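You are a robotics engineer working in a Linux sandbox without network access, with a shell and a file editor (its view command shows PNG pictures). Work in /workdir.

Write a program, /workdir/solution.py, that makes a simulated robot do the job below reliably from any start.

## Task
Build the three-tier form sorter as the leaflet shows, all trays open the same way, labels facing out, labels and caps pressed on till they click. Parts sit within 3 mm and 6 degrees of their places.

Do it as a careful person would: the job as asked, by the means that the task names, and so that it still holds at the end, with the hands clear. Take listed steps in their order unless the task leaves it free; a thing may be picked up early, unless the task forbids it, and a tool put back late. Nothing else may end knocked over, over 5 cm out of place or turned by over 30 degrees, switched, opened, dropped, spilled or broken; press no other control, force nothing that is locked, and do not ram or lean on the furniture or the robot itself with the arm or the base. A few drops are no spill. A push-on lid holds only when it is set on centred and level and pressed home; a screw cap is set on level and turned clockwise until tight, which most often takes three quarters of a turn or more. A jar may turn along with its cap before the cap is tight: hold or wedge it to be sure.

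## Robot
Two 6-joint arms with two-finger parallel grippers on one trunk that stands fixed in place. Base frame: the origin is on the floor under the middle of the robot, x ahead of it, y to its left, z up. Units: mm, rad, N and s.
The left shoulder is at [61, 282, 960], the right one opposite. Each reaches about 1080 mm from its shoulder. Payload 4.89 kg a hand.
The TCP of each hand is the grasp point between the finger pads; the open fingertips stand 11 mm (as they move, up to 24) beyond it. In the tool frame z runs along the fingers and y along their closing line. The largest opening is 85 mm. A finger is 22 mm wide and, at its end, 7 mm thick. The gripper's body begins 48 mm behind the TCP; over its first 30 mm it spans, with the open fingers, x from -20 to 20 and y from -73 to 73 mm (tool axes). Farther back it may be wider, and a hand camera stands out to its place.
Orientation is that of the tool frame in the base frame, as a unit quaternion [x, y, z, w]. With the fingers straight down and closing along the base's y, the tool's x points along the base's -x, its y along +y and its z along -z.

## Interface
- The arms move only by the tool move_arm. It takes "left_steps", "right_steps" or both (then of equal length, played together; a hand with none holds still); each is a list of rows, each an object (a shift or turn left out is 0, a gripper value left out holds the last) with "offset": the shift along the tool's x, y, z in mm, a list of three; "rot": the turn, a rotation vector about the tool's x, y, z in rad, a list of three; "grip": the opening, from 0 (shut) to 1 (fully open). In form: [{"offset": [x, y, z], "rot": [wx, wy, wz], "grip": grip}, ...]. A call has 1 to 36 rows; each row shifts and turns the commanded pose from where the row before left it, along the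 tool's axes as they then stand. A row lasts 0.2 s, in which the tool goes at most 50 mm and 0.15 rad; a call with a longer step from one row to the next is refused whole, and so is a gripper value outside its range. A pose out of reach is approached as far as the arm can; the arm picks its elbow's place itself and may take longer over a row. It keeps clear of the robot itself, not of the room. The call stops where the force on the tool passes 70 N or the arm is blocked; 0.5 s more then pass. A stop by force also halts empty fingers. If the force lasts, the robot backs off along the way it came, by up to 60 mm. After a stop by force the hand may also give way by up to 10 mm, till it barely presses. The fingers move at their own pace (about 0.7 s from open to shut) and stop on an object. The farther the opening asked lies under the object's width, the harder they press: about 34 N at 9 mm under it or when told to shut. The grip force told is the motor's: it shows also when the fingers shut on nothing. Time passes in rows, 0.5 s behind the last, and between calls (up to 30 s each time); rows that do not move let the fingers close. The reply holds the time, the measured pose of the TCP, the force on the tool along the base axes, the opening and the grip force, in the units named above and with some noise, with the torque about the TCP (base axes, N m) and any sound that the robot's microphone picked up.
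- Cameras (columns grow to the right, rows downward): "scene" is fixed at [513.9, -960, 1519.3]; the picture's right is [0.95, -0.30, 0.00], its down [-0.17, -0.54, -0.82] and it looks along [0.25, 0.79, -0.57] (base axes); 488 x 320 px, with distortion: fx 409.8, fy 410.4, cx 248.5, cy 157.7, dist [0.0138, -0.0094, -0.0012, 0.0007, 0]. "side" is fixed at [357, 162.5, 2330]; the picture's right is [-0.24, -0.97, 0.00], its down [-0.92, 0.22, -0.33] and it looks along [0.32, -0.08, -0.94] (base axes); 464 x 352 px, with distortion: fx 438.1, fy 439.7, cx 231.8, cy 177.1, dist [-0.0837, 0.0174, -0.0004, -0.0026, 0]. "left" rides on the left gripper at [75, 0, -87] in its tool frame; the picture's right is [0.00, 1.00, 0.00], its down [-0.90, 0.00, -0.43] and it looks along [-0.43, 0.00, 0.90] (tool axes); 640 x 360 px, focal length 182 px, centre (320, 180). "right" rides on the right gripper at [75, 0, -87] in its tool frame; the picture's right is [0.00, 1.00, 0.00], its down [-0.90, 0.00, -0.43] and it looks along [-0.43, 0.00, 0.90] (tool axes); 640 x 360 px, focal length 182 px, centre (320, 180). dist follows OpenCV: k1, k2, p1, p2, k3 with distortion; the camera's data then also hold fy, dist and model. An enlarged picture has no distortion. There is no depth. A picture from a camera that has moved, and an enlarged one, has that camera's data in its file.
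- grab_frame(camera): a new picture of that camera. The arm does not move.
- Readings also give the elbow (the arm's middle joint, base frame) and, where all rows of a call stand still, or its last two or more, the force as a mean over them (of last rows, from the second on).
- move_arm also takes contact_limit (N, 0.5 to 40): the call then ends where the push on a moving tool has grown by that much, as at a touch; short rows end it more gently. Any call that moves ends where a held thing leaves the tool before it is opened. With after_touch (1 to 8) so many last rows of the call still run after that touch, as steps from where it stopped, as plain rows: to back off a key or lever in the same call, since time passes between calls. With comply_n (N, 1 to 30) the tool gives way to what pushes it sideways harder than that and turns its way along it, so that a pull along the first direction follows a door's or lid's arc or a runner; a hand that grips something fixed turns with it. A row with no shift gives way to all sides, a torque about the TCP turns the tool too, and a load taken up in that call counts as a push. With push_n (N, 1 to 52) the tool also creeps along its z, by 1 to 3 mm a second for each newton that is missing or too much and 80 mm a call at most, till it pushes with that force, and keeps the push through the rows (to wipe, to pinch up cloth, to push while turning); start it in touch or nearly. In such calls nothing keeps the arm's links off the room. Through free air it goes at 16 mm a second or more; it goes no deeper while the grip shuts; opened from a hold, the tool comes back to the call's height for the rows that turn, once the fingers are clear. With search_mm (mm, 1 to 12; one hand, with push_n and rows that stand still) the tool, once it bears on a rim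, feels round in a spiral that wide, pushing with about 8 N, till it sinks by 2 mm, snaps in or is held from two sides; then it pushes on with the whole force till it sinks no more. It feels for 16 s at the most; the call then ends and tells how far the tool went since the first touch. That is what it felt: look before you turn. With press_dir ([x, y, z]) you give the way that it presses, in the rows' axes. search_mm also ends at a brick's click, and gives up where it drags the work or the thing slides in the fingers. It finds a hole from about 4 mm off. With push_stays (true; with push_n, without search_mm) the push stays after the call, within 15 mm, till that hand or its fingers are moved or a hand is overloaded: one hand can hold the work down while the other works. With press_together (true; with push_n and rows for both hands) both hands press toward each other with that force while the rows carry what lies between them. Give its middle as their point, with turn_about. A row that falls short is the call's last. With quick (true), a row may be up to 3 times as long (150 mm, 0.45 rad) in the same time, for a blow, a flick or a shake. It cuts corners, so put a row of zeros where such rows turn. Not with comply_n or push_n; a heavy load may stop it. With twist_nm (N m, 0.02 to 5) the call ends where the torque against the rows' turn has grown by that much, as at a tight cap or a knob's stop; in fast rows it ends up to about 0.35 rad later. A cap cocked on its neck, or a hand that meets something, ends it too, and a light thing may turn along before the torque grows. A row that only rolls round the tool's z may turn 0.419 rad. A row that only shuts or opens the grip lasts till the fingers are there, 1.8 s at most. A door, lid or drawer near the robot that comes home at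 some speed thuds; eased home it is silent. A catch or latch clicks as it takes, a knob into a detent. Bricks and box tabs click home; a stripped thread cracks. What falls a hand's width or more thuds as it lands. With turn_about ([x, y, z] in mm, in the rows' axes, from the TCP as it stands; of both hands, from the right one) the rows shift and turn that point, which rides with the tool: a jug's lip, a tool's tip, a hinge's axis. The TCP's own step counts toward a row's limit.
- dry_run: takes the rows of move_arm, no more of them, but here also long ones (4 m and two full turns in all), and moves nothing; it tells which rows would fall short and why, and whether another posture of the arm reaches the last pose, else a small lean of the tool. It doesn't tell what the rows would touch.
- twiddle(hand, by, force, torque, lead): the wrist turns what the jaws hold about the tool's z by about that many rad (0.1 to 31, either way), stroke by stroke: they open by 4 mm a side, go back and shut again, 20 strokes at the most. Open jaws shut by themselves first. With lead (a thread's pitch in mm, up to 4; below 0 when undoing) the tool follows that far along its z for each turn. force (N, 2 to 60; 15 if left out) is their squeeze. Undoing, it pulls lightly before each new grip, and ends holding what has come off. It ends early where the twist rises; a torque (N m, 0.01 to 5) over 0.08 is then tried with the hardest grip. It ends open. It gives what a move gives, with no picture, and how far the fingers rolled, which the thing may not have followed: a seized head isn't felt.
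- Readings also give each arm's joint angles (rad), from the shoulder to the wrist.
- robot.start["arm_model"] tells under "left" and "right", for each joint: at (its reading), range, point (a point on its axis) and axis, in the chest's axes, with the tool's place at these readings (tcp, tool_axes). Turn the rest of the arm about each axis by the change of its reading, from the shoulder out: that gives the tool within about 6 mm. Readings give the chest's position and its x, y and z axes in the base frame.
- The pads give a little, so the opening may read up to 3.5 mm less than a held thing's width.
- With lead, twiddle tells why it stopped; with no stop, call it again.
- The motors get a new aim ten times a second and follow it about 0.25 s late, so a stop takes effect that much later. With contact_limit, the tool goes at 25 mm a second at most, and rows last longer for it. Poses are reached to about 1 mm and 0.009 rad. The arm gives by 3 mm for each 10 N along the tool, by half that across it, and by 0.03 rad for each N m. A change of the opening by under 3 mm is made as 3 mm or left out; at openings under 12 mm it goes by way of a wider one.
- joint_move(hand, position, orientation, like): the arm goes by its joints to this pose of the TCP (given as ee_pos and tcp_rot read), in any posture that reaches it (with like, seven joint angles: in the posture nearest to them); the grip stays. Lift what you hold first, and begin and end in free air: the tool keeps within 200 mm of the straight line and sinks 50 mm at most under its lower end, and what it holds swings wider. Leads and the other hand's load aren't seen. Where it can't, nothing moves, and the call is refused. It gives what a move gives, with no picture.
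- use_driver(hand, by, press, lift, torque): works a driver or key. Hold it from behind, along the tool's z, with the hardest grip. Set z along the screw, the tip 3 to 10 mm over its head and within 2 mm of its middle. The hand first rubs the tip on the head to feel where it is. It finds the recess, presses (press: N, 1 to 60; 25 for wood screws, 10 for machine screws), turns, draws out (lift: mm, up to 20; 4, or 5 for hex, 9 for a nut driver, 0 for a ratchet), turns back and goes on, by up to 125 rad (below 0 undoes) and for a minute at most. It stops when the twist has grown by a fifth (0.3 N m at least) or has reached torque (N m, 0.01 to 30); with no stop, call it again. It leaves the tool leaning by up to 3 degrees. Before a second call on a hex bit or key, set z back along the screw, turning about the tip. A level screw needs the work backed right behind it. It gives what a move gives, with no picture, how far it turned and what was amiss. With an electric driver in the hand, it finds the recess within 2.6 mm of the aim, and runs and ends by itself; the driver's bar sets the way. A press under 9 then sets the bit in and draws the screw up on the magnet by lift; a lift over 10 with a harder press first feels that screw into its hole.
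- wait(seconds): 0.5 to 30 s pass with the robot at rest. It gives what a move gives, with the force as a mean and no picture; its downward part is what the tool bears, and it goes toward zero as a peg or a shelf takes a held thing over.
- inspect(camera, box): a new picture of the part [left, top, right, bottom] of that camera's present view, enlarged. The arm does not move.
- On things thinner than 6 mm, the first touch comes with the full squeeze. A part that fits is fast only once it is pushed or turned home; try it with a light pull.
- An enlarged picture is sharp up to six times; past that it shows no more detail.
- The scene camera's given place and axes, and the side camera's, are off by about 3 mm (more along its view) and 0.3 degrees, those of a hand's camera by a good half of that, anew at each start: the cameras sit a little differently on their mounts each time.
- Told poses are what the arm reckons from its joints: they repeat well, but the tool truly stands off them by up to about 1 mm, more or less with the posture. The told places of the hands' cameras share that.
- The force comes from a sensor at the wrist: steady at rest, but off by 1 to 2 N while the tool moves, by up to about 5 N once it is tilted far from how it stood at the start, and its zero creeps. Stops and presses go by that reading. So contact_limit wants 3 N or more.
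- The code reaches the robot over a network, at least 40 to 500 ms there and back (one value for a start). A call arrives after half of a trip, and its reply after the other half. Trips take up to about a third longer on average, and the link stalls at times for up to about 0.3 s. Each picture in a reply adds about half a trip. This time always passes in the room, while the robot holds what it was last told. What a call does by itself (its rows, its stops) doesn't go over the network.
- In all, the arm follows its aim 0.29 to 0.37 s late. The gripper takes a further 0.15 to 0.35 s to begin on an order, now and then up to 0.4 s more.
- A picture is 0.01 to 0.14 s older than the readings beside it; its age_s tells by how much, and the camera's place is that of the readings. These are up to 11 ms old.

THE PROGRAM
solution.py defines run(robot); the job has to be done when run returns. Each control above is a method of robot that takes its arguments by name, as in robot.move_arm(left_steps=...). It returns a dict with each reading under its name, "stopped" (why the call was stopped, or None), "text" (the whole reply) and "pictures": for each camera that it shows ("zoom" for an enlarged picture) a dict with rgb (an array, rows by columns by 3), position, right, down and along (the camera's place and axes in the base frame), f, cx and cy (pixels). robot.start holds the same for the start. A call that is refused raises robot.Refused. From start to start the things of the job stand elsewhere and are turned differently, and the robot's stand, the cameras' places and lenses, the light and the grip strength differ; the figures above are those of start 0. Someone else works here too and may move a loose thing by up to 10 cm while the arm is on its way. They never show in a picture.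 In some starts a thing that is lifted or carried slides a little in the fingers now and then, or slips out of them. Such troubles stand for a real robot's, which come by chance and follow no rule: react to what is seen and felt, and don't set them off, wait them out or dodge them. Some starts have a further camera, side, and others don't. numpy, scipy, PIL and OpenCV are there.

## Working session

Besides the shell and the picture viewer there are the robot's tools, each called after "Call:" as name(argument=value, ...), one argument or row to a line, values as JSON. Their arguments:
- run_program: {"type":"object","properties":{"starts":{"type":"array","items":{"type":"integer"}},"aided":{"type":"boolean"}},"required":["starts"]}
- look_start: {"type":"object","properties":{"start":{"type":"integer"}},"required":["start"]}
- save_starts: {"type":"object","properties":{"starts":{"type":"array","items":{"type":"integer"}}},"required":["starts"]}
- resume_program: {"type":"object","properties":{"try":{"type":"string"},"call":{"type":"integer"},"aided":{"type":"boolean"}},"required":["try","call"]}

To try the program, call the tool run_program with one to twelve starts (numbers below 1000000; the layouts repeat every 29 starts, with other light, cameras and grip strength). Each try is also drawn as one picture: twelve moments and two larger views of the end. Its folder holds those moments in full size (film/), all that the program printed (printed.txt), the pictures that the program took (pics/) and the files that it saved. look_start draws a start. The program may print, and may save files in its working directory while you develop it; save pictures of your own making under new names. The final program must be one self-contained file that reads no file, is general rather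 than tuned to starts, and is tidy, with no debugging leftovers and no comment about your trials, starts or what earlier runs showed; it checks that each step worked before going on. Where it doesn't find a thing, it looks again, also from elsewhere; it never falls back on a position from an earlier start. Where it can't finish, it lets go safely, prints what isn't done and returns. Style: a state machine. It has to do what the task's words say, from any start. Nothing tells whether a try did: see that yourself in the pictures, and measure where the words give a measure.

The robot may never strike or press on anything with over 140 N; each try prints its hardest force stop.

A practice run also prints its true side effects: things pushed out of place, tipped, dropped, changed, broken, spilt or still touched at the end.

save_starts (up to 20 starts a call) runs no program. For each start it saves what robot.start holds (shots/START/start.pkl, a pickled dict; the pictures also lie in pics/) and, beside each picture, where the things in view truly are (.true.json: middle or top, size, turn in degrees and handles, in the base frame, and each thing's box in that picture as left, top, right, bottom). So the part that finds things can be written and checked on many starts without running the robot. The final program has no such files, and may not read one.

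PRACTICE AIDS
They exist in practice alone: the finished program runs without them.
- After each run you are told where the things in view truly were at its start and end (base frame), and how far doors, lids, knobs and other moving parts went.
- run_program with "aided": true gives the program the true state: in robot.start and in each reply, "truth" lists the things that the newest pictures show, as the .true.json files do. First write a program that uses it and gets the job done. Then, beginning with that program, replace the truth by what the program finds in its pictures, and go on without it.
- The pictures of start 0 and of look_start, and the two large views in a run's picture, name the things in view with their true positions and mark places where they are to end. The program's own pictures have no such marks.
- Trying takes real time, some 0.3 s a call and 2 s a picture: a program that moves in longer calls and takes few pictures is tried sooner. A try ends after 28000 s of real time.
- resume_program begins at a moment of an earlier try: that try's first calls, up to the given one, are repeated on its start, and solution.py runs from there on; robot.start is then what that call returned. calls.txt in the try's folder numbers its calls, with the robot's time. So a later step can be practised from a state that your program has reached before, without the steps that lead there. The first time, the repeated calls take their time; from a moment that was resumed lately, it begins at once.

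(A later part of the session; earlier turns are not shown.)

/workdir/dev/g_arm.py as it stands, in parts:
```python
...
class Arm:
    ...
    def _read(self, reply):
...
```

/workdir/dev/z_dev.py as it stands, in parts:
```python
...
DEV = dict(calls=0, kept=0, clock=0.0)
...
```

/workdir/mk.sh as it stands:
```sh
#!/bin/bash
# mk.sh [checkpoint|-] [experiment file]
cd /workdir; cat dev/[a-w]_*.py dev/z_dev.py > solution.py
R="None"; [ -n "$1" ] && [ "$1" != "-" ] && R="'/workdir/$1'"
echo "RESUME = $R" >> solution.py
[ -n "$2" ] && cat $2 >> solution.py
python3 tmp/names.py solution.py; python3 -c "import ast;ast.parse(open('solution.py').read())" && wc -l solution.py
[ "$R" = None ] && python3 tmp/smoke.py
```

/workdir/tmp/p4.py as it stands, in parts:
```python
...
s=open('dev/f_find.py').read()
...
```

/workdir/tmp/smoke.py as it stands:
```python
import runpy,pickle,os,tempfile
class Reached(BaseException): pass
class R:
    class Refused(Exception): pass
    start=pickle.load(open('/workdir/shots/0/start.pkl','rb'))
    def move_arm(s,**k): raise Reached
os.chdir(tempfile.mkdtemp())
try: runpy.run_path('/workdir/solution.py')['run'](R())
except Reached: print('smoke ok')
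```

```bash
cd /workdir && cp old/final_057.py solution.py && for r in 059_start205 059_start203; do echo $r; grep -A24 "move green tray\|move red tray" runs/$r/log.txt | cut -c1-150 | grep -v "== " ; done
```

```text
059_start205
 182 move green tray left 0.74 3.00 True <800.5 296.8 782.8 x[-1.    0.05  0.  ] z[-0.  0. -1.]> <774.5 -14.5 816.0 x[1. 0. 0.] z[0. 0. 1.]>
 182    way right 10 [350.0 -330.0 1100.0]
 183    way left 10 [800.0 297.0 828.0]
 185 refit green tray [1.3 0.0 0.3] [-0.004 0.001 0.004] 0.84 445 1.00
 185    way left 3 [802.0 297.0 805.0]
 188 gripped False [0.3 0.5 -0.3] [-0.002 -0.001 0.0] 3.60 [0.2 -0.5 3.5]
 188    way left 4 [801.0 298.0 828.0]
 189    way left 14 [802.0 297.0 918.0] [774.0 67.0 918.0] [774.0 67.0 906.0]
 191 in hand green tray [-0.2 0.2 -0.4] [-0.005 0.001 -0.005] 0.73 0.73 214
 191    way left 5 [774.0 -3.0 902.0]
 195 refit blue tray [1.3 -0.8 0.3] [-0.002 -0.001 -0.001] 0.84 255 1.00
 195 in hand green tray [-0.5 0.0 -0.5] [-0.006 0.003 -0.003] 0.77 0.77 208
 195    way left 5 [776.0 67.0 902.0]
 196    way left 3 [776.0 67.0 880.0]
 198 over [-0.7 -0.3 17.0] [-0.007 0.001 -0.005] [-0.4 -0.3 -2.9]
 199 down True [0.2 -0.4 -0.6] [-0.001 0.001 -0.003] [0.2 0.2 -1.2]
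 200    way left 4 [776.0 67.0 896.0]
 202 refit green tray [0.7 -0.2 -0.5] [-0.007 -0.0 -0.001] 0.85 451 1.00
--
 326 move red tray right 0.71 3.00 True <786.7 -345.2 783.3 x[-1.    0.03  0.  ] z[-0. -0. -1.]> <776.0 -14.8 892.0 x[1. 0. 0.] z[0. 0. 1.]>
 326    way left 10 [350.0 330.0 1100.0]
 327    way right 10 [787.0 -345.0 828.0]
 329 refit red tray [0.7 0.4 -0.3] [-0.001 0.0 -0.001] 0.86 533 1.00
 329    way right 3 [787.0 -345.0 805.0]
 332 gripped False [0.4 -0.1 -0.4] [-0.001 -0.002 0.0] 3.60 [0.5 -1.5 0.2]
 332    way right 4 [787.0 -345.0 828.0]
 333    way right 15 [787.0 -345.0 968.0] [776.0 -96.0 982.0]
 335 in hand red tray [0.2 -0.0 -0.9] [0.01 -0.005 0.002] 0.78 0.78 262
 335    way right 5 [776.0 -27.0 977.0]
 339 refit green tray [-0.3 0.1 -0.0] [0.002 -0.001 0.002] 0.83 273 1.00
 339 in hand red tray [0.1 -0.1 -1.0] [0.01 -0.004 0.001] 0.81 0.81 262
 339    way right 5 [776.0 -97.0 978.0]
 340    way right 3 [776.0 -97.0 956.0]
 342 over [-0.0 -0.1 17.2] [-0.0 -0.001 -0.001] [0.7 -0.2 -2.7]
 343 down True [-0.3 -0.5 -0.4] [-0.0 -0.001 -0.001] [1.2 -0.8 -3.4]
 344    way right 4 [776.0 -97.0 972.0]
 346 refit red tray [0.4 0.3 -0.5] [-0.001 0.001 -0.001] 0.88 540 1.00
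059_start203
 166 move green tray left 0.75 3.00 True <821.6 369.8 782.6 x[-1.    0.06  0.  ] z[-0.  0. -1.]> <828.8 50.3 816.0 x[ 0.99 -0.11  0.  ] z[0. 0. 1.]>
 166    way right 10 [350.0 -330.0 1100.0]
 167    way left 11 [822.0 370.0 828.0]
 169 refit green tray [2.0 -0.2 0.3] [-0.003 0.004 0.0] 0.88 452 1.00
 169    way left 3 [824.0 370.0 805.0]
 172 gripped False [-0.3 0.4 -0.2] [0.001 0.002 -0.001] 3.50 [0.0 -0.9 -1.3]
 172    way left 4 [824.0 370.0 828.0]
 173    way left 14 [824.0 370.0 917.0] [838.0 131.0 917.0] [838.0 131.0 906.0]
 175 in hand green tray [0.4 0.2 -0.7] [-0.007 0.001 -0.007] 0.78 0.78 244
 175    way left 5 [831.0 62.0 902.0]
 179 refit blue tray [-0.7 0.6 0.1] [-0.002 -0.0 -0.003] 0.90 273 1.00
 179 in hand green tray [-0.1 0.1 -0.7] [-0.008 0.003 -0.004] 0.79 0.79 245
 179    way left 5 [838.0 132.0 901.0]
 180    way left 3 [838.0 132.0 879.0]
 182 over [0.3 -0.1 16.5] [0.002 -0.001 -0.0] [0.9 0.2 -3.9]
 183 down True [-0.2 0.0 -0.6] [-0.001 0.003 0.002] [0.2 -0.4 -3.5]
 184    way left 4 [838.0 133.0 896.0]
 186 refit green tray [0.3 -0.2 0.1] [0.0 0.006 0.003] 0.86 450 1.00
--
 316 move red tray right 0.73 3.00 True <782.6 -274.2 781.9 x[-1.   -0.04  0.  ] z[-0. -0. -1.]> <829.7 49.9 892.0 x[ 0.99 -0.11  0.  ] z[0. 0. 1.]>
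 316    way left 10 [350.0 330.0 1100.0]
 317    way right 10 [783.0 -274.0 827.0]
 319 refit red tray [2.5 1.0 0.5] [0.007 0.002 -0.002] 0.71 502 1.00
 319    way right 3 [785.0 -274.0 804.0]
 322 gripped False [0.2 0.4 -0.3] [0.005 0.0 0.001] 3.50 [0.9 -2.0 0.6]
 322    way right 4 [785.0 -273.0 827.0]
 323    way right 15 [740.0 -282.0 967.0] [821.0 -31.0 982.0]
 325 in hand red tray [0.7 0.1 -0.2] [0.001 0.001 0.004] 0.78 0.78 293
 325    way right 5 [808.0 38.0 978.0]
 329 refit green tray [-0.7 0.2 0.3] [0.001 -0.001 -0.0] 0.81 235 1.00
 329 in hand red tray [0.7 0.0 -0.2] [0.001 0.002 0.004] 0.79 0.79 293
 329    way right 5 [819.0 -31.0 978.0]
 330    way right 3 [819.0 -31.0 956.0]
 332 over [-0.4 0.4 16.8] [0.002 0.004 -0.003] [0.1 -0.9 -2.5]
 333 down True [0.3 0.1 -1.2] [0.006 -0.0 0.003] [1.2 -0.6 0.2]
 334    way right 4 [820.0 -31.0 972.0]
 336 refit red tray [0.5 0.2 -0.4] [0.005 0.003 -0.0] 0.83 523 1.00
```

```bash
cd /workdir && diff -r old/dev_057 dev | grep -v "^Only" | head -120; ls runs | tail -5; ls runs/059_start203/c03*.pkl | tr '\n' ' '
```

```text
diff -r old/dev_057/g_arm.py dev/g_arm.py
64a65
>         note("   way", self.hand, len(rows), *[leg[-1][:3, 3].round() for leg in legs])
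diff -r old/dev_057/h_bench.py dev/h_bench.py
5,6c5,6
< TABLE_HEIGHT = 740.0
< TABLE_SHAPE = Shape([[(0, 750), (-1200, 0), (-40, 0)]], pitch=5000)
---
> TABLE_HEIGHT, TABLE_LENGTH = 740.0, 1200.0
> TABLE_SHAPE = Shape([[(0, 750), (-TABLE_LENGTH, 0), (-40, 0)]], pitch=5000)
76a77,80
> 
>     def past_end(self, points):
>         """How far points lie beyond the table's free end, where unknown things may stand."""
>         return -apply(inverse(self.table), points)[..., 1] - TABLE_LENGTH
diff -r old/dev_057/i_plan.py dev/i_plan.py
29c29
<     """Chooses holds, routes and places to look from."""
---
>     """Chooses holds, routes and places to look from. It shuns holds that missed and places that proved barred."""
33c33
<         self.misses = []
---
>         self.misses, self.barred = [], []
364c364,367
<         order = order[room[order] > 0.1]
---
>         safe = (self.bench.past_end(tools[:, :3, 3]) < 0) & (self.bench.past_end(point + distance * ways[way]) < 30)
>         for place in self.barred:
>             safe &= np.linalg.norm(tools[:, :3, 3] - place, axis=1) > 50
>         order = order[(safe & (room > 0.1))[order]]
diff -r old/dev_057/j_eyes.py dev/j_eyes.py
53a54
>                         self.planner.barred.append(pose[:3, 3])
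54a56
>                         self.planner.barred.pop()
118c120
<         """Whether a built-in part is seen in its seat, from where the hands stand or else from close by."""
---
>         """Whether a built-in part is seen in its seat from where the hands stand, or isn't missed from close by."""
121c123
<         def seen_by(arm, fewest=50):
---
>         def look(arm):
123c125,127
<             return self.refit(part, views, (5, 5, 1.5, 0, 0, 0), 0.52, fewest) is not None
---
>             found = fit(part.shape, part.pose, views, (5, 5, 1.5, 0, 0, 0), self.bench.solids(part))
>             note("seated", part.name, found.pose[:3, 3] - point, found.share, found.count)
>             return found
125c129,130
<         if any(map(seen_by, sorted(self.arms, key=lambda arm: gap_between(arm.pose, part.pose)[0]))):
---
>         nearest = sorted(self.arms, key=lambda arm: gap_between(arm.pose, part.pose)[0])
>         if any(found.share > 0.52 and found.count > 50 for found in map(look, nearest)):
128c133,134
<         return arm is None or seen_by(arm, 12)
---
>         found = Fit(None, 0.0, 0) if arm is None else look(arm)
>         return found.share > 0.48 or found.count < 13
225c231
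<         return (clearance(point[None, None], 0.0, bench.backdrop, 1.0)[0] > -12
---
>         return (clearance(point[None, None], 0.0, bench.backdrop, 1.0)[0] > -12 and bench.past_end(point) < -12
367c373
<     def refit(self, part, views, spread, least=0.35, fewest=12):
---
>     def refit(self, part, views, spread, least=0.35):
373c379
<         return found.pose if found.share > least and found.count > fewest and painted > 0.4 else None
---
>         return found.pose if found.share > least and found.count > 12 and painted > 0.4 else None
diff -r old/dev_057/k_work.py dev/k_work.py
43c43
<         if not self.count["audits"] and (not self.todo or self.todo[0].choices[0] in self.bench.trays):
---
>         if not self.count["audits"] and (not self.todo or self.covering(self.todo[0])):
65a66,70
> 
>     def covering(self, step):
>         """Whether the step is to bring a tray that is known not to lie on the tower yet."""
>         part = step.choices[0]
>         return part in self.bench.trays and part.sure and gap_between(part.pose, self.bench.goal(step))[0] > 180
057_start211
057_start212
058_start205
059_start203
059_start205
runs/059_start203/c0302.pkl runs/059_start203/c0306.pkl runs/059_start203/c0307.pkl runs/059_start203/c0316.pkl runs/059_start203/c0323.pkl runs/059_start203/c0325.pkl runs/059_start203/c0331.pkl runs/059_start203/c0335.pkl runs/059_start203/c0336.pkl runs/059_start203/c0342.pkl runs/059_start203/c0345.pkl runs/059_start203/c0351.pkl runs/059_start203/c0355.pkl runs/059_start203/c0356.pkl runs/059_start203/c0364.pkl runs/059_start203/c0365.pkl runs/059_start203/c0371.pkl runs/059_start203/c0372.pkl runs/059_start203/c0375.pkl runs/059_start203/c0381.pkl runs/059_start203/c0387.pkl runs/059_start203/c0389.pkl runs/059_start203/c0393.pkl runs/059_start203/c0399.pkl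 
```

```bash
cd /workdir && cat > dev/e16.py <<'EOF'
def experiment(b, state):
    reply = b.arms[0].robot.wait(seconds=0.5)
    for arm in b.arms: arm._read(reply)
    b.part.sure = False
    b.count['setbacks'] = 1
    DEV['until'] = lambda b, s: s.__name__ == 'tick' or b.count['setbacks'] >= 6 or DEV['calls'] > 520
    return b.recover
EOF
./mk.sh runs/059_start203/c0335.pkl dev/e16.py
```

```text
2908 solution.py
```

Call:
resume_program(
  try="057_start203",
  call=340,
)

```text
start 203: the program ran to its end; ended at 706 s after 31 calls; force stops 0; side effects: none; picture: runs/060_start203/film.png
truly, at the start (base frame, mm): blue form tray middle [830.0, 50.0, 758.0], turned -96.0 degrees; riser middle [713.0, 444.0, 784.0], turned -93.0 degrees; riser middle [672.0, -347.0, 784.0], turned -88.0 degrees; riser middle [759.0, 442.0, 784.0], turned -93.0 degrees; riser middle [943.0, 432.0, 784.0], turned -93.0 degrees; green form tray middle [819.0, 288.0, 766.0], turned -93.0 degrees; riser middle [718.0, -345.0, 784.0], turned -88.0 degrees; riser middle [805.0, 439.0, 784.0], turned -93.0 degrees; riser middle [902.0, -338.0, 784.0], turned -88.0 degrees; riser middle [764.0, -343.0, 784.0], turned -88.0 degrees; red form tray middle [782.0, -193.0, 766.0], turned -88.0 degrees; divider middle [789.0, -393.0, 768.0], turned 2.0 degrees; blue label clip middle [1090.0, 369.0, 746.0], turned -132.0 degrees; green label clip middle [927.0, 522.0, 750.0], turned -173.0 degrees; red label clip middle [856.0, 514.0, 754.0], turned -67.0 degrees; corner cap middle [851.0, 437.0, 767.0], turned 177.0 degrees
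truly, at the end (base frame, mm): blue form tray middle [830.0, 50.0, 758.0], turned -96.0 degrees; riser middle [752.0, 151.0, 872.0], turned -156.0 degrees; riser middle [731.0, -30.0, 872.0], turned -17.0 degrees; riser middle [751.0, 151.0, 796.0], turned -136.0 degrees; riser middle [930.0, 131.0, 796.0], turned 164.0 degrees; green form tray middle [830.0, 50.0, 834.0], turned -96.0 degrees; riser middle [731.0, -30.0, 796.0], turned -37.0 degrees; riser middle [930.0, 131.0, 872.0], turned 44.0 degrees; riser middle [910.0, -50.0, 796.0], turned -75.0 degrees; riser middle [910.0, -50.0, 872.0], turned 144.0 degrees; red form tray middle [830.0, 50.0, 910.0], turned -96.0 degrees; divider middle [789.0, -393.0, 768.0], turned 2.0 degrees; blue label clip middle [716.0, 63.0, 766.0], turned -96.0 degrees; green label clip middle [716.0, 63.0, 842.0], turned -96.0 degrees; red label clip middle [856.0, 514.0, 754.0], turned -67.0 degrees; corner cap middle [851.0, 437.0, 767.0], turned 177.0 degrees
```

```bash
cd /workdir && grep -v "   way\|shoved" runs/060_start203/log.txt | cut -c1-170; python3 mkfinal.py | head -3 && cp solution.py old/final_061.py && rm -rf old/dev_061 && cp -r dev old/dev_061; grep -n "note(\|keep(\|checkpoint\|open(\|truth" solution.py; python3 -m pyflakes solution.py 2>/dev/null | head; python3 tmp/names.py solution.py
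```

```text
 336 == recover t=650 cpu=1
 340 follow green tray [1.4 -0.4 -1.5] [-0.0 0.0 -0.007] 0.51 765
 340 == choose t=657 cpu=3
 340 == examine t=657 cpu=3
 347 at home red tray [1.0 -20.1 0.6] 0.23 706
 347 at home red tray [-1.5 0.0 1.8] 0.55 1756
 347 facing 1.39
 347 facing -1.39
 347 recognised red tray <827.2 50.2 897.9 x[ 0.99 -0.1  -0.06] z[ 0.06 -0.03  1.  ]> 2.61 1.26 False False
 347 sighting cap 1 [993.3 311.4 748.4]
 347 == choose t=672 cpu=13
 347 plan red tray 0.76 0.07 0.83 0.65
 347 move red tray left 0.76 3.00 True <837.4 130.2 935.3 x[-0.99  0.1   0.06] z[-0.06  0.03 -1.  ]> <829.6 49.9 892.0 x[ 0.99 -0.11  0.  ] z[0. 0. 1.]>
 347 == fetch t=672 cpu=13
 349 refit red tray [1.2 -0.4 0.7] [-0.007 0.001 -0.0] 0.80 535 1.00
 352 gripped False [0.2 -0.2 -0.3] [-0.002 0.002 0.004] 3.50 [-0.3 0.5 -1.5]
 353 == carry t=693 cpu=13
 355 in hand red tray [0.8 -0.2 -0.5] [-0.005 -0.004 -0.006] 0.72 0.72 288
 355 == line_up t=694 cpu=14
 359 refit green tray [-0.2 1.0 0.1] [-0.002 -0.0 0.0] 0.88 275 1.00
 359 in hand red tray [-0.1 0.0 -0.4] [-0.006 -0.002 -0.003] 0.73 0.73 283
 361 == insert t=700 cpu=14
 362 over [-0.1 0.7 16.6] [-0.0 0.002 0.0] [0.3 -0.2 -3.4]
 363 down True [-0.0 -0.4 -1.1] [-0.002 0.005 0.0] [-0.4 0.0 -2.9]
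 365 == check t=706 cpu=14
 366 refit red tray [0.4 -0.3 -0.0] [0.001 0.005 0.002] 0.84 518 1.00
 366 == tick t=706 cpu=14
2772 lines, longest 119

unused in _plane {'self'}
```

Call:
run_program(
  starts=[213,214,215,216,217,218,219,220,221,222,223,224],
)

```text
start 213: the program ran to its end; ended at 1117 s after 562 calls; force stops 0; side effects: none; picture: runs/061_start213/film.png
truly, at the start (base frame, mm): blue form tray middle [832.0, -6.0, 758.0], turned -89.0 degrees; riser middle [723.0, 408.0, 784.0], turned -94.0 degrees; riser middle [701.0, -383.0, 784.0], turned -92.0 degrees; riser middle [769.0, 406.0, 784.0], turned -94.0 degrees; riser middle [952.0, 394.0, 784.0], turned -94.0 degrees; green form tray middle [827.0, 251.0, 766.0], turned -94.0 degrees; riser middle [747.0, -385.0, 784.0], turned -92.0 degrees; riser middle [814.0, 403.0, 784.0], turned -94.0 degrees; riser middle [931.0, -393.0, 784.0], turned -92.0 degrees; riser middle [793.0, -387.0, 784.0], turned -92.0 degrees; red form tray middle [822.0, -238.0, 766.0], turned -92.0 degrees; divider middle [814.0, -438.0, 768.0], turned -2.0 degrees; blue label clip middle [1077.0, 300.0, 746.0], turned -107.0 degrees; green label clip middle [772.0, 466.0, 754.0], turned -34.0 degrees; red label clip middle [879.0, 464.0, 754.0], turned 80.0 degrees; corner cap middle [995.0, 410.0, 749.0], turned -150.0 degrees
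truly, at the end (base frame, mm): blue form tray middle [834.0, -7.0, 758.0], turned -89.0 degrees; riser middle [743.0, 82.0, 796.0], turned -144.0 degrees; riser middle [746.0, -99.0, 872.0], turned -11.0 degrees; riser middle [743.0, 83.0, 872.0], turned 172.0 degrees; riser middle [923.0, 86.0, 796.0], turned 151.0 degrees; green form tray middle [834.0, -7.0, 834.0], turned -89.0 degrees; riser middle [746.0, -99.0, 796.0], turned -30.0 degrees; riser middle [923.0, 86.0, 872.0], turned 70.0 degrees; riser middle [926.0, -96.0, 796.0], turned -69.0 degrees; riser middle [926.0, -96.0, 872.0], turned 131.0 degrees; red form tray middle [834.0, -7.0, 910.0], turned -89.0 degrees; divider middle [904.0, -6.0, 916.0], turned 91.0 degrees; blue label clip middle [719.0, -9.0, 766.0], turned -89.0 degrees; green label clip middle [720.0, -9.0, 842.0], turned -89.0 degrees; red label clip middle [719.0, -9.0, 918.0], turned -89.0 degrees; corner cap middle [743.0, 83.0, 931.0], turned 133.0 degrees
Done: blue label
Done: rear left riser on the blue tray
Done: rear right riser on the blue tray
Done: front left riser on the blue tray
Done: front right riser on the blue tray
Done: green tray
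Done: green label
Done: rear left riser on the green tray
Done: rear right riser on the green tray
Done: front left riser on the green tray
Done: front right riser on the green tray
Done: red tray
Done: divider
Done: red label
Done: rear left cap on the red tray
Done: rear right cap on the red tray
Setback: the left arm fell short: stopped in row 4 (left hand): the held thing left the tool; the commanded pose is now the measured one
The cap has slipped out of the left hand
Done: front left cap on the red tray
Done: front right cap on the red tray
The sorter is built.

start 214: the program ran to its end; ended at 926 s after 511 calls; force stops 0; side effects: none; picture: runs/061_start214/film.png
truly, at the start (base frame, mm): blue form tray middle [807.0, 130.0, 758.0], turned -86.0 degrees; riser middle [640.0, 518.0, 784.0], turned -90.0 degrees; riser middle [690.0, -263.0, 784.0], turned -85.0 degrees; riser middle [686.0, 518.0, 784.0], turned -90.0 degrees; riser middle [870.0, 519.0, 784.0], turned -90.0 degrees; green form tray middle [756.0, 368.0, 766.0], turned -90.0 degrees; riser middle [735.0, -260.0, 784.0], turned -85.0 degrees; riser middle [732.0, 518.0, 784.0], turned -90.0 degrees; riser middle [919.0, -244.0, 784.0], turned -85.0 degrees; riser middle [781.0, -256.0, 784.0], turned -85.0 degrees; red form tray middle [791.0, -104.0, 766.0], turned -85.0 degrees; divider middle [808.0, -304.0, 768.0], turned 5.0 degrees; blue label clip middle [869.0, 570.0, 754.0], turned -153.0 degrees; green label clip middle [808.0, 599.0, 753.0], turned 86.0 degrees; red label clip middle [755.0, 568.0, 758.0], turned 0.0 degrees; corner cap middle [968.0, 471.0, 749.0], turned 34.0 degrees
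truly, at the end (base frame, mm): blue form tray middle [808.0, 131.0, 758.0], turned -87.0 degrees; riser middle [714.0, 216.0, 872.0], turned 173.0 degrees; riser middle [724.0, 35.0, 872.0], turned -127.0 degrees; riser middle [893.0, 227.0, 872.0], turned 112.0 degrees; riser middle [893.0, 227.0, 796.0], turned -47.0 degrees; green form tray middle [809.0, 131.0, 834.0], turned -87.0 degrees; riser middle [724.0, 35.0, 796.0], turned 33.0 degrees; riser middle [714.0, 216.0, 796.0], turned -126.0 degrees; riser middle [904.0, 46.0, 796.0], turned -86.0 degrees; riser middle [904.0, 45.0, 872.0], turned -167.0 degrees; red form tray middle [809.0, 131.0, 910.0], turned -87.0 degrees; divider middle [879.0, 136.0, 916.0], turned 93.0 degrees; blue label clip middle [693.0, 124.0, 766.0], turned -87.0 degrees; green label clip middle [694.0, 124.0, 842.0], turned -87.0 degrees; red label clip middle [694.0, 124.0, 918.0], turned -87.0 degrees; corner cap middle [714.0, 217.0, 931.0], turned 30.0 degrees
Done: blue label
Done: rear left riser on the blue tray
Done: rear right riser on the blue tray
Done: front left riser on the blue tray
Done: front right riser on the blue tray
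Done: green tray
Done: green label
Done: rear left riser on the green tray
Done: rear right riser on the green tray
Done: front left riser on the green tray
Done: front right riser on the green tray
Done: red tray
Setback: the divider does not go in
Done: divider
Done: red label
Done: rear left cap on the red tray
Done: rear right cap on the red tray
Done: front left cap on the red tray
Done: front right cap on the red tray
The sorter is built.

start 215: the program ran to its end; ended at 1121 s after 573 calls; force stops 0; side effects: none; picture: runs/061_start215/film.png
truly, at the start (base frame, mm): blue form tray middle [858.0, 0.0, 758.0], turned -94.0 degrees; riser middle [739.0, 398.0, 784.0], turned -95.0 degrees; riser middle [687.0, -374.0, 784.0], turned -91.0 degrees; riser middle [785.0, 394.0, 784.0], turned -95.0 degrees; riser middle [968.0, 377.0, 784.0], turned -95.0 degrees; green form tray middle [840.0, 238.0, 766.0], turned -95.0 degrees; riser middle [733.0, -375.0, 784.0], turned -91.0 degrees; riser middle [830.0, 389.0, 784.0], turned -95.0 degrees; riser middle [917.0, -379.0, 784.0], turned -91.0 degrees; riser middle [779.0, -376.0, 784.0], turned -91.0 degrees; red form tray middle [805.0, -226.0, 766.0], turned -91.0 degrees; divider middle [801.0, -426.0, 768.0], turned -1.0 degrees; blue label clip middle [947.0, 429.0, 758.0], turned -5.0 degrees; green label clip middle [729.0, 454.0, 754.0], turned -42.0 degrees; red label clip middle [858.0, 437.0, 758.0], turned -5.0 degrees; corner cap middle [876.0, 385.0, 767.0], turned 175.0 degrees
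truly, at the end (base frame, mm): blue form tray middle [857.0, 0.0, 758.0], turned -94.0 degrees; riser middle [774.0, 96.0, 872.0], turned 146.0 degrees; riser middle [763.0, -85.0, 872.0], turned 6.0 degrees; riser middle [774.0, 97.0, 796.0], turned 102.0 degrees; riser middle [953.0, 85.0, 796.0], turned 166.0 degrees; green form tray middle [858.0, 0.0, 834.0], turned -94.0 degrees; riser middle [942.0, -96.0, 872.0], turned 126.0 degrees; riser middle [953.0, 85.0, 872.0], turned -134.0 degrees; riser middle [941.0, -96.0, 796.0], turned -74.0 degrees; riser middle [762.0, -85.0, 796.0], turned -34.0 degrees; red form tray middle [858.0, 0.0, 910.0], turned -93.0 degrees; divider middle [928.0, -3.0, 916.0], turned 86.0 degrees; blue label clip middle [743.0, 7.0, 766.0], turned -93.0 degrees; green label clip middle [743.0, 8.0, 842.0], turned -94.0 degrees; red label clip middle [743.0, 7.0, 918.0], turned -93.0 degrees; corner cap middle [954.0, 85.0, 931.0], turned 77.0 degrees
Done: blue label
Done: rear left riser on the blue tray
Done: rear right riser on the blue tray
Done: front left riser on the blue tray
Done: front right riser on the blue tray
Done: green tray
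Done: green label
Done: rear left riser on the green tray
Done: rear right riser on the green tray
Done: front left riser on the green tray
Done: front right riser on the green tray
Done: red tray
Done: divider
Done: red label
Done: rear left cap on the red tray
Done: rear right cap on the red tray
Setback: the left arm fell short: stopped in row 16 (left hand): the held thing left the tool; the commanded pose is now the measured one
The cap has slipped out of the left hand
Done: front left cap on the red tray
Done: front right cap on the red tray
The sorter is built.

start 216: the program ran to its end; ended at 1258 s after 559 calls; force stops 0; side effects: none; picture: runs/061_start216/film.png
truly, at the start (base frame, mm): blue form tray middle [803.0, 27.0, 758.0], turned -93.0 degrees; riser middle [661.0, 406.0, 784.0], turned -87.0 degrees; riser middle [702.0, -363.0, 784.0], turned -89.0 degrees; riser middle [707.0, 408.0, 784.0], turned -87.0 degrees; riser middle [891.0, 416.0, 784.0], turned -87.0 degrees; green form tray middle [782.0, 261.0, 766.0], turned -87.0 degrees; riser middle [748.0, -362.0, 784.0], turned -89.0 degrees; riser middle [753.0, 410.0, 784.0], turned -87.0 degrees; riser middle [932.0, -357.0, 784.0], turned -89.0 degrees; riser middle [794.0, -361.0, 784.0], turned -89.0 degrees; red form tray middle [813.0, -210.0, 766.0], turned -89.0 degrees; divider middle [818.0, -410.0, 768.0], turned 1.0 degrees; blue label clip middle [1008.0, 450.0, 746.0], turned -56.0 degrees; green label clip middle [855.0, 487.0, 754.0], turned 121.0 degrees; red label clip middle [707.0, 494.0, 751.0], turned -158.0 degrees; corner cap middle [793.0, 382.0, 757.0], turned -78.0 degrees
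truly, at the end (base frame, mm): blue form tray middle [805.0, 27.0, 758.0], turned -94.0 degrees; riser middle [722.0, 123.0, 872.0], turned 167.0 degrees; riser middle [710.0, -58.0, 796.0], turned -34.0 degrees; riser middle [721.0, 123.0, 796.0], turned 105.0 degrees; riser middle [901.0, 112.0, 796.0], turned 147.0 degrees; green form tray middle [805.0, 27.0, 834.0], turned -94.0 degrees; riser middle [710.0, -58.0, 872.0], turned -34.0 degrees; riser middle [901.0, 112.0, 872.0], turned 46.0 degrees; riser middle [889.0, -69.0, 796.0], turned -72.0 degrees; riser middle [890.0, -70.0, 872.0], turned 146.0 degrees; red form tray middle [806.0, 27.0, 910.0], turned -94.0 degrees; divider middle [876.0, 22.0, 916.0], turned 86.0 degrees; blue label clip middle [690.0, 34.0, 766.0], turned -94.0 degrees; green label clip middle [691.0, 34.0, 842.0], turned -94.0 degrees; red label clip middle [691.0, 34.0, 918.0], turned -94.0 degrees; corner cap middle [902.0, 112.0, 931.0], turned 104.0 degrees
Done: blue label
Done: rear left riser on the blue tray
Done: rear right riser on the blue tray
Done: front left riser on the blue tray
Done: front right riser on the blue tray
Done: green tray
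Done: green label
Done: rear left riser on the green tray
Done: rear right riser on the green tray
Done: front left riser on the green tray
Done: front right riser on the green tray
Done: red tray
Done: divider
Done: red label
Done: rear left cap on the red tray
Done: rear right cap on the red tray
Done: front left cap on the red tray
Done: front right cap on the red tray
The sorter is built.

start 217: the program ran to its end; ended at 1217 s after 616 calls; force stops 0; side effects: none; picture: runs/061_start217/film.png
truly, at the start (base frame, mm): blue form tray middle [818.0, 1.0, 758.0], turned -89.0 degrees; riser middle [673.0, 383.0, 784.0], turned -90.0 degrees; riser middle [681.0, -376.0, 784.0], turned -93.0 degrees; riser middle [719.0, 382.0, 784.0], turned -90.0 degrees; riser middle [903.0, 382.0, 784.0], turned -90.0 degrees; green form tray middle [788.0, 232.0, 766.0], turned -90.0 degrees; riser middle [727.0, -378.0, 784.0], turned -93.0 degrees; riser middle [765.0, 382.0, 784.0], turned -90.0 degrees; riser middle [911.0, -387.0, 784.0], turned -93.0 degrees; riser middle [773.0, -380.0, 784.0], turned -93.0 degrees; red form tray middle [803.0, -232.0, 766.0], turned -93.0 degrees; divider middle [793.0, -431.0, 768.0], turned -3.0 degrees; blue label clip middle [1068.0, 283.0, 746.0], turned -140.0 degrees; green label clip middle [637.0, 462.0, 751.0], turned 115.0 degrees; red label clip middle [732.0, 437.0, 754.0], turned 24.0 degrees; corner cap middle [956.0, 226.0, 749.0], turned -49.0 degrees
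truly, at the end (base frame, mm): blue form tray middle [818.0, 1.0, 758.0], turned -89.0 degrees; riser middle [726.0, 89.0, 872.0], turned 171.0 degrees; riser middle [731.0, -93.0, 872.0], turned 11.0 degrees; riser middle [726.0, 89.0, 796.0], turned -148.0 degrees; riser middle [906.0, 94.0, 796.0], turned 152.0 degrees; green form tray middle [818.0, 1.0, 834.0], turned -89.0 degrees; riser middle [731.0, -92.0, 796.0], turned -29.0 degrees; riser middle [906.0, 94.0, 872.0], turned 32.0 degrees; riser middle [910.0, -88.0, 796.0], turned -69.0 degrees; riser middle [911.0, -88.0, 872.0], turned 72.0 degrees; red form tray middle [818.0, 1.0, 910.0], turned -88.0 degrees; divider middle [888.0, 3.0, 916.0], turned -88.0 degrees; blue label clip middle [703.0, -2.0, 766.0], turned -89.0 degrees; green label clip middle [703.0, -2.0, 842.0], turned -89.0 degrees; red label clip middle [704.0, -2.0, 918.0], turned -88.0 degrees; corner cap middle [726.0, 89.0, 931.0], turned 111.0 degrees
Done: blue label
Done: rear left riser on the blue tray
Done: rear right riser on the blue tray
Done: front left riser on the blue tray
Done: front right riser on the blue tray
Done: green tray
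Done: green label
Done: rear left riser on the green tray
Done: rear right riser on the green tray
Done: front left riser on the green tray
Done: front right riser on the green tray
Done: red tray
Done: divider
Setback: the red label does not go in
Done: red label
Done: rear left cap on the red tray
Done: rear right cap on the red tray
Setback: the cap was not gripped as meant
Done: front left cap on the red tray
Done: front right cap on the red tray
The sorter is built.

start 218: the program ran to its end; ended at 1264 s after 638 calls; force stops 0; side effects: none; picture: runs/061_start218/film.png
truly, at the start (base frame, mm): blue form tray middle [863.0, 35.0, 758.0], turned 90.0 degrees; riser middle [665.0, 404.0, 784.0], turned -87.0 degrees; riser middle [706.0, -365.0, 784.0], turned -87.0 degrees; riser middle [711.0, 406.0, 784.0], turned -87.0 degrees; riser middle [894.0, 416.0, 784.0], turned -87.0 degrees; green form tray middle [825.0, 271.0, 766.0], turned 96.0 degrees; riser middle [752.0, -363.0, 784.0], turned -87.0 degrees; riser middle [757.0, 408.0, 784.0], turned -87.0 degrees; riser middle [936.0, -353.0, 784.0], turned -87.0 degrees; riser middle [798.0, -360.0, 784.0], turned -87.0 degrees; red form tray middle [813.0, -209.0, 766.0], turned -87.0 degrees; divider middle [824.0, -409.0, 768.0], turned 3.0 degrees; blue label clip middle [1004.0, 297.0, 746.0], turned 162.0 degrees; green label clip middle [669.0, 466.0, 754.0], turned -164.0 degrees; red label clip middle [850.0, 485.0, 754.0], turned 143.0 degrees; corner cap middle [932.0, 448.0, 752.0], turned 10.0 degrees
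truly, at the end (base frame, mm): blue form tray middle [860.0, 34.0, 758.0], turned 90.0 degrees; riser middle [951.0, 125.0, 872.0], turned 50.0 degrees; riser middle [950.0, -56.0, 872.0], turned 169.0 degrees; riser middle [771.0, 126.0, 872.0], turned -150.0 degrees; riser middle [950.0, 125.0, 796.0], turned 170.0 degrees; green form tray middle [861.0, 35.0, 834.0], turned 90.0 degrees; riser middle [770.0, -56.0, 796.0], turned -31.0 degrees; riser middle [771.0, 125.0, 796.0], turned -149.0 degrees; riser middle [950.0, -56.0, 796.0], turned -90.0 degrees; riser middle [770.0, -56.0, 872.0], turned -10.0 degrees; red form tray middle [861.0, 35.0, 910.0], turned 90.0 degrees; divider middle [791.0, 36.0, 916.0], turned 90.0 degrees; blue label clip middle [975.0, 34.0, 766.0], turned 90.0 degrees; green label clip middle [975.0, 34.0, 842.0], turned 90.0 degrees; red label clip middle [976.0, 35.0, 918.0], turned 90.0 degrees; corner cap middle [951.0, 126.0, 931.0], turned 134.0 degrees
Setback: the blue label does not go in
Done: blue label
Done: rear left riser on the blue tray
Done: rear right riser on the blue tray
Done: front left riser on the blue tray
Done: front right riser on the blue tray
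Done: green tray
Setback: the left arm finds no free way
Done: green label
Done: rear left riser on the green tray
Done: rear right riser on the green tray
Done: front left riser on the green tray
Done: front right riser on the green tray
Done: red tray
Done: divider
Done: red label
Done: rear left cap on the red tray
Done: rear right cap on the red tray
Done: front left cap on the red tray
Done: front right cap on the red tray
The sorter is built.

start 219: the program ran to its end; ended at 1374 s after 669 calls; force stops 0; side effects: none; picture: runs/061_start219/film.png
truly, at the start (base frame, mm): blue form tray middle [851.0, -68.0, 758.0], turned -95.0 degrees; riser middle [719.0, 339.0, 784.0], turned -93.0 degrees; riser middle [675.0, -428.0, 784.0], turned -96.0 degrees; riser middle [765.0, 337.0, 784.0], turned -93.0 degrees; riser middle [949.0, 326.0, 784.0], turned -93.0 degrees; green form tray middle [825.0, 183.0, 766.0], turned -93.0 degrees; riser middle [721.0, -433.0, 784.0], turned -96.0 degrees; riser middle [811.0, 334.0, 784.0], turned -93.0 degrees; riser middle [904.0, -453.0, 784.0], turned -96.0 degrees; riser middle [767.0, -438.0, 784.0], turned -96.0 degrees; red form tray middle [805.0, -291.0, 766.0], turned -96.0 degrees; divider middle [784.0, -490.0, 768.0], turned -6.0 degrees; blue label clip middle [1039.0, 225.0, 746.0], turned 38.0 degrees; green label clip middle [723.0, 398.0, 754.0], turned 112.0 degrees; red label clip middle [868.0, 379.0, 754.0], turned -91.0 degrees; corner cap middle [981.0, 277.0, 749.0], turned -47.0 degrees
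truly, at the end (base frame, mm): blue form tray middle [851.0, -68.0, 758.0], turned -95.0 degrees; riser middle [770.0, 31.0, 872.0], turned 165.0 degrees; riser middle [755.0, -151.0, 872.0], turned 25.0 degrees; riser middle [769.0, 31.0, 796.0], turned -155.0 degrees; riser middle [948.0, 15.0, 796.0], turned 146.0 degrees; green form tray middle [851.0, -68.0, 834.0], turned -95.0 degrees; riser middle [934.0, -166.0, 872.0], turned 145.0 degrees; riser middle [949.0, 15.0, 872.0], turned 166.0 degrees; riser middle [933.0, -166.0, 796.0], turned -75.0 degrees; riser middle [754.0, -151.0, 796.0], turned 66.0 degrees; red form tray middle [852.0, -67.0, 910.0], turned -95.0 degrees; divider middle [922.0, -72.0, 916.0], turned -95.0 degrees; blue label clip middle [736.0, -59.0, 766.0], turned -95.0 degrees; green label clip middle [737.0, -58.0, 842.0], turned -95.0 degrees; red label clip middle [738.0, -58.0, 918.0], turned -95.0 degrees; corner cap middle [770.0, 31.0, 931.0], turned 103.0 degrees
Done: blue label
Done: rear left riser on the blue tray
Done: rear right riser on the blue tray
Done: front left riser on the blue tray
Done: front right riser on the blue tray
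Done: green tray
Setback: the green label is not where it was
Done: green label
Done: rear left riser on the green tray
Done: rear right riser on the green tray
Done: front left riser on the green tray
Done: front right riser on the green tray
Done: red tray
Done: divider
Done: red label
Done: rear left cap on the red tray
Done: rear right cap on the red tray
Done: front left cap on the red tray
Done: front right cap on the red tray
The sorter is built.

start 220: the program ran to its end; ended at 917 s after 533 calls; force stops 0; side effects: none; picture: runs/061_start220/film.png
truly, at the start (base frame, mm): blue form tray middle [822.0, 77.0, 758.0], turned -79.0 degrees; riser middle [643.0, 446.0, 784.0], turned -85.0 degrees; riser middle [710.0, -329.0, 784.0], turned -85.0 degrees; riser middle [689.0, 451.0, 784.0], turned -85.0 degrees; riser middle [872.0, 468.0, 784.0], turned -85.0 degrees; green form tray middle [771.0, 308.0, 766.0], turned -85.0 degrees; riser middle [755.0, -326.0, 784.0], turned -85.0 degrees; riser middle [735.0, 455.0, 784.0], turned -85.0 degrees; riser middle [939.0, -310.0, 784.0], turned -85.0 degrees; riser middle [801.0, -322.0, 784.0], turned -85.0 degrees; red form tray middle [812.0, -170.0, 766.0], turned -85.0 degrees; divider middle [828.0, -370.0, 768.0], turned 5.0 degrees; blue label clip middle [842.0, 516.0, 758.0], turned 5.0 degrees; green label clip middle [664.0, 532.0, 751.0], turned 9.0 degrees; red label clip middle [753.0, 507.0, 758.0], turned 5.0 degrees; corner cap middle [933.0, 399.0, 749.0], turned 62.0 degrees
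truly, at the end (base frame, mm): blue form tray middle [823.0, 77.0, 758.0], turned -79.0 degrees; riser middle [718.0, 148.0, 872.0], turned -179.0 degrees; riser middle [753.0, -31.0, 872.0], turned 21.0 degrees; riser middle [894.0, 183.0, 872.0], turned 1.0 degrees; riser middle [894.0, 183.0, 796.0], turned -179.0 degrees; green form tray middle [823.0, 76.0, 834.0], turned -79.0 degrees; riser middle [753.0, -30.0, 796.0], turned -40.0 degrees; riser middle [718.0, 148.0, 796.0], turned -139.0 degrees; riser middle [929.0, 4.0, 796.0], turned -59.0 degrees; riser middle [930.0, 5.0, 872.0], turned -159.0 degrees; red form tray middle [824.0, 76.0, 910.0], turned -79.0 degrees; divider middle [893.0, 89.0, 916.0], turned -79.0 degrees; blue label clip middle [710.0, 54.0, 766.0], turned -79.0 degrees; green label clip middle [711.0, 54.0, 842.0], turned -79.0 degrees; red label clip middle [711.0, 54.0, 918.0], turned -79.0 degrees; corner cap middle [718.0, 148.0, 931.0], turned 144.0 degrees
Done: blue label
Done: rear left riser on the blue tray
Done: rear right riser on the blue tray
Done: front left riser on the blue tray
Done: front right riser on the blue tray
Done: green tray
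Done: green label
Done: rear left riser on the green tray
Done: rear right riser on the green tray
Done: front left riser on the green tray
Done: front right riser on the green tray
Done: red tray
Done: divider
Done: red label
Done: rear left cap on the red tray
Done: rear right cap on the red tray
Done: front left cap on the red tray
Done: front right cap on the red tray
The sorter is built.

start 221: the program ran to its end; ended at 949 s after 550 calls; force stops 0; side effects: none; picture: runs/061_start221/film.png
truly, at the start (base frame, mm): blue form tray middle [834.0, 15.0, 758.0], turned -90.0 degrees; riser middle [697.0, 399.0, 784.0], turned -90.0 degrees; riser middle [696.0, -377.0, 784.0], turned -88.0 degrees; riser middle [743.0, 399.0, 784.0], turned -90.0 degrees; riser middle [927.0, 400.0, 784.0], turned -90.0 degrees; green form tray middle [812.0, 250.0, 766.0], turned -90.0 degrees; riser middle [742.0, -375.0, 784.0], turned -88.0 degrees; riser middle [789.0, 400.0, 784.0], turned -90.0 degrees; riser middle [926.0, -368.0, 784.0], turned -88.0 degrees; riser middle [788.0, -374.0, 784.0], turned -88.0 degrees; red form tray middle [804.0, -223.0, 766.0], turned -88.0 degrees; divider middle [813.0, -423.0, 768.0], turned 2.0 degrees; blue label clip middle [1012.0, 334.0, 746.0], turned 9.0 degrees; green label clip middle [722.0, 449.0, 758.0], turned 0.0 degrees; red label clip middle [662.0, 477.0, 750.0], turned 91.0 degrees; corner cap middle [988.0, 237.0, 749.0], turned -176.0 degrees
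truly, at the end (base frame, mm): blue form tray middle [833.0, 14.0, 758.0], turned -90.0 degrees; riser middle [743.0, 105.0, 872.0], turned 170.0 degrees; riser middle [742.0, -77.0, 872.0], turned -10.0 degrees; riser middle [743.0, 105.0, 796.0], turned -150.0 degrees; riser middle [922.0, 105.0, 796.0], turned 151.0 degrees; green form tray middle [832.0, 14.0, 834.0], turned -90.0 degrees; riser middle [743.0, -77.0, 796.0], turned -31.0 degrees; riser middle [922.0, 105.0, 872.0], turned 70.0 degrees; riser middle [923.0, -77.0, 796.0], turned -70.0 degrees; riser middle [922.0, -77.0, 872.0], turned 130.0 degrees; red form tray middle [832.0, 14.0, 910.0], turned -90.0 degrees; divider middle [902.0, 14.0, 916.0], turned 90.0 degrees; blue label clip middle [718.0, 14.0, 766.0], turned -90.0 degrees; green label clip middle [717.0, 14.0, 842.0], turned -90.0 degrees; red label clip middle [717.0, 14.0, 918.0], turned -90.0 degrees; corner cap middle [742.0, -77.0, 931.0], turned 71.0 degrees
Done: blue label
Done: rear left riser on the blue tray
Done: rear right riser on the blue tray
Done: front left riser on the blue tray
Done: front right riser on the blue tray
Done: green tray
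Done: green label
Done: rear left riser on the green tray
Done: rear right riser on the green tray
Done: front left riser on the green tray
Done: front right riser on the green tray
Done: red tray
Done: divider
Done: red label
Done: rear left cap on the red tray
Done: rear right cap on the red tray
Done: front left cap on the red tray
Done: front right cap on the red tray
The sorter is built.

start 222: the program ran to its end; ended at 1192 s after 624 calls; force stops 0; side effects: none; picture: runs/061_start222/film.png
truly, at the start (base frame, mm): blue form tray middle [795.0, 63.0, 758.0], turned -85.0 degrees; riser middle [706.0, 450.0, 784.0], turned -91.0 degrees; riser middle [691.0, -333.0, 784.0], turned -90.0 degrees; riser middle [752.0, 449.0, 784.0], turned -91.0 degrees; riser middle [936.0, 446.0, 784.0], turned -91.0 degrees; green form tray middle [818.0, 298.0, 766.0], turned -91.0 degrees; riser middle [737.0, -333.0, 784.0], turned -90.0 degrees; riser middle [798.0, 448.0, 784.0], turned -91.0 degrees; riser middle [921.0, -335.0, 784.0], turned -90.0 degrees; riser middle [783.0, -334.0, 784.0], turned -90.0 degrees; red form tray middle [806.0, -184.0, 766.0], turned -90.0 degrees; divider middle [805.0, -384.0, 768.0], turned 0.0 degrees; blue label clip middle [912.0, 496.0, 758.0], turned -1.0 degrees; green label clip middle [679.0, 534.0, 752.0], turned 124.0 degrees; red label clip middle [843.0, 499.0, 754.0], turned 98.0 degrees; corner cap middle [1000.0, 460.0, 749.0], turned 34.0 degrees
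truly, at the end (base frame, mm): blue form tray middle [796.0, 64.0, 758.0], turned -85.0 degrees; riser middle [700.0, 146.0, 796.0], turned -144.0 degrees; riser middle [716.0, -35.0, 872.0], turned -5.0 degrees; riser middle [700.0, 146.0, 872.0], turned -165.0 degrees; riser middle [878.0, 162.0, 796.0], turned 74.0 degrees; green form tray middle [797.0, 64.0, 834.0], turned -85.0 degrees; riser middle [716.0, -35.0, 796.0], turned -25.0 degrees; riser middle [878.0, 162.0, 872.0], turned -106.0 degrees; riser middle [895.0, -19.0, 796.0], turned -64.0 degrees; riser middle [895.0, -19.0, 872.0], turned 135.0 degrees; red form tray middle [797.0, 63.0, 910.0], turned -85.0 degrees; divider middle [867.0, 70.0, 916.0], turned 95.0 degrees; blue label clip middle [682.0, 53.0, 766.0], turned -85.0 degrees; green label clip middle [682.0, 53.0, 842.0], turned -85.0 degrees; red label clip middle [683.0, 53.0, 918.0], turned -84.0 degrees; corner cap middle [879.0, 162.0, 931.0], turned 33.0 degrees
Setback: the blue label does not go in
Done: blue label
Done: rear left riser on the blue tray
Done: rear right riser on the blue tray
Done: front left riser on the blue tray
Done: front right riser on the blue tray
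Done: green tray
Done: green label
Done: rear left riser on the green tray
Done: rear right riser on the green tray
Done: front left riser on the green tray
Done: front right riser on the green tray
Done: red tray
Done: divider
Done: red label
Setback: the left arm fell short: stopped in row 7 (left hand): the held thing left the tool; the commanded pose is now the measured one
The cap has slipped out of the left hand
Done: rear left cap on the red tray
Done: rear right cap on the red tray
Done: front left cap on the red tray
Done: front right cap on the red tray
The sorter is built.

start 223: the program ran to its end; ended at 1107 s after 550 calls; force stops 0; side effects: none; picture: runs/061_start223/film.png
truly, at the start (base frame, mm): blue form tray middle [820.0, 11.0, 758.0], turned -95.0 degrees; riser middle [664.0, 410.0, 784.0], turned -92.0 degrees; riser middle [696.0, -386.0, 784.0], turned -86.0 degrees; riser middle [710.0, 408.0, 784.0], turned -92.0 degrees; riser middle [894.0, 400.0, 784.0], turned -92.0 degrees; green form tray middle [772.0, 255.0, 766.0], turned -92.0 degrees; riser middle [742.0, -383.0, 784.0], turned -86.0 degrees; riser middle [756.0, 406.0, 784.0], turned -92.0 degrees; riser middle [925.0, -370.0, 784.0], turned -86.0 degrees; riser middle [788.0, -380.0, 784.0], turned -86.0 degrees; red form tray middle [800.0, -229.0, 766.0], turned -86.0 degrees; divider middle [814.0, -428.0, 768.0], turned 4.0 degrees; blue label clip middle [981.0, 462.0, 746.0], turned -160.0 degrees; green label clip middle [700.0, 476.0, 754.0], turned 120.0 degrees; red label clip middle [781.0, 455.0, 758.0], turned -2.0 degrees; corner cap middle [967.0, 233.0, 749.0], turned -113.0 degrees
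truly, at the end (base frame, mm): blue form tray middle [820.0, 11.0, 758.0], turned -95.0 degrees; riser middle [739.0, 109.0, 872.0], turned 126.0 degrees; riser middle [724.0, -72.0, 872.0], turned 5.0 degrees; riser middle [738.0, 109.0, 796.0], turned 125.0 degrees; riser middle [917.0, 95.0, 796.0], turned 145.0 degrees; green form tray middle [820.0, 11.0, 834.0], turned -95.0 degrees; riser middle [724.0, -73.0, 796.0], turned -35.0 degrees; riser middle [917.0, 95.0, 872.0], turned 45.0 degrees; riser middle [903.0, -86.0, 796.0], turned -74.0 degrees; riser middle [903.0, -87.0, 872.0], turned 165.0 degrees; red form tray middle [821.0, 11.0, 910.0], turned -95.0 degrees; divider middle [890.0, 6.0, 916.0], turned -95.0 degrees; blue label clip middle [706.0, 20.0, 766.0], turned -95.0 degrees; green label clip middle [706.0, 20.0, 842.0], turned -95.0 degrees; red label clip middle [706.0, 20.0, 918.0], turned -95.0 degrees; corner cap middle [724.0, -72.0, 931.0], turned -113.0 degrees
Done: blue label
Done: rear left riser on the blue tray
Done: rear right riser on the blue tray
Done: front left riser on the blue tray
Done: front right riser on the blue tray
Done: green tray
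Done: green label
Done: rear left riser on the green tray
Done: rear right riser on the green tray
Done: front left riser on the green tray
Done: front right riser on the green tray
Done: red tray
Done: divider
Done: red label
Done: rear left cap on the red tray
Done: rear right cap on the red tray
Done: front left cap on the red tray
Done: front right cap on the red tray
The sorter is built.

start 224: the program ran to its end; ended at 1352 s after 641 calls; force stops 0; side effects: none; picture: runs/061_start224/film.png
truly, at the start (base frame, mm): blue form tray middle [854.0, -9.0, 758.0], turned -93.0 degrees; riser middle [750.0, 375.0, 784.0], turned -93.0 degrees; riser middle [707.0, -394.0, 784.0], turned -93.0 degrees; riser middle [796.0, 372.0, 784.0], turned -93.0 degrees; riser middle [980.0, 362.0, 784.0], turned -93.0 degrees; green form tray middle [856.0, 218.0, 766.0], turned -93.0 degrees; riser middle [753.0, -397.0, 784.0], turned -93.0 degrees; riser middle [842.0, 369.0, 784.0], turned -93.0 degrees; riser middle [936.0, -407.0, 784.0], turned -93.0 degrees; riser middle [798.0, -399.0, 784.0], turned -93.0 degrees; red form tray middle [830.0, -251.0, 766.0], turned -93.0 degrees; divider middle [819.0, -451.0, 768.0], turned -3.0 degrees; blue label clip middle [957.0, 413.0, 758.0], turned -3.0 degrees; green label clip middle [733.0, 449.0, 754.0], turned -114.0 degrees; red label clip middle [793.0, 432.0, 754.0], turned 162.0 degrees; corner cap middle [1039.0, 253.0, 749.0], turned -157.0 degrees
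truly, at the end (base frame, mm): blue form tray middle [854.0, -9.0, 758.0], turned -93.0 degrees; riser middle [770.0, 87.0, 796.0], turned -153.0 degrees; riser middle [760.0, -95.0, 872.0], turned 7.0 degrees; riser middle [770.0, 86.0, 872.0], turned 167.0 degrees; riser middle [950.0, 77.0, 796.0], turned -173.0 degrees; green form tray middle [855.0, -9.0, 834.0], turned -93.0 degrees; riser middle [760.0, -95.0, 796.0], turned -34.0 degrees; riser middle [950.0, 77.0, 872.0], turned 106.0 degrees; riser middle [939.0, -105.0, 796.0], turned -74.0 degrees; riser middle [940.0, -105.0, 872.0], turned 127.0 degrees; red form tray middle [855.0, -9.0, 910.0], turned -93.0 degrees; divider middle [925.0, -13.0, 916.0], turned 87.0 degrees; blue label clip middle [740.0, -3.0, 766.0], turned -93.0 degrees; green label clip middle [740.0, -3.0, 842.0], turned -93.0 degrees; red label clip middle [740.0, -3.0, 918.0], turned -93.0 degrees; corner cap middle [760.0, -95.0, 931.0], turned 125.0 degrees
Done: blue label
Done: rear left riser on the blue tray
Done: rear right riser on the blue tray
Done: front left riser on the blue tray
Done: front right riser on the blue tray
Done: green tray
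Setback: the left arm fell short: stopped in row 10 (left hand): the held thing left the tool; the commanded pose is now the measured one
The green label has slipped out of the left hand
Done: green label
Done: rear left riser on the green tray
Done: rear right riser on the green tray
Done: front left riser on the green tray
Done: front right riser on the green tray
Done: red tray
Done: divider
Done: red label
Done: rear left cap on the red tray
Done: rear right cap on the red tray
Done: front left cap on the red tray
Done: front right cap on the red tray
The sorter is built.
```

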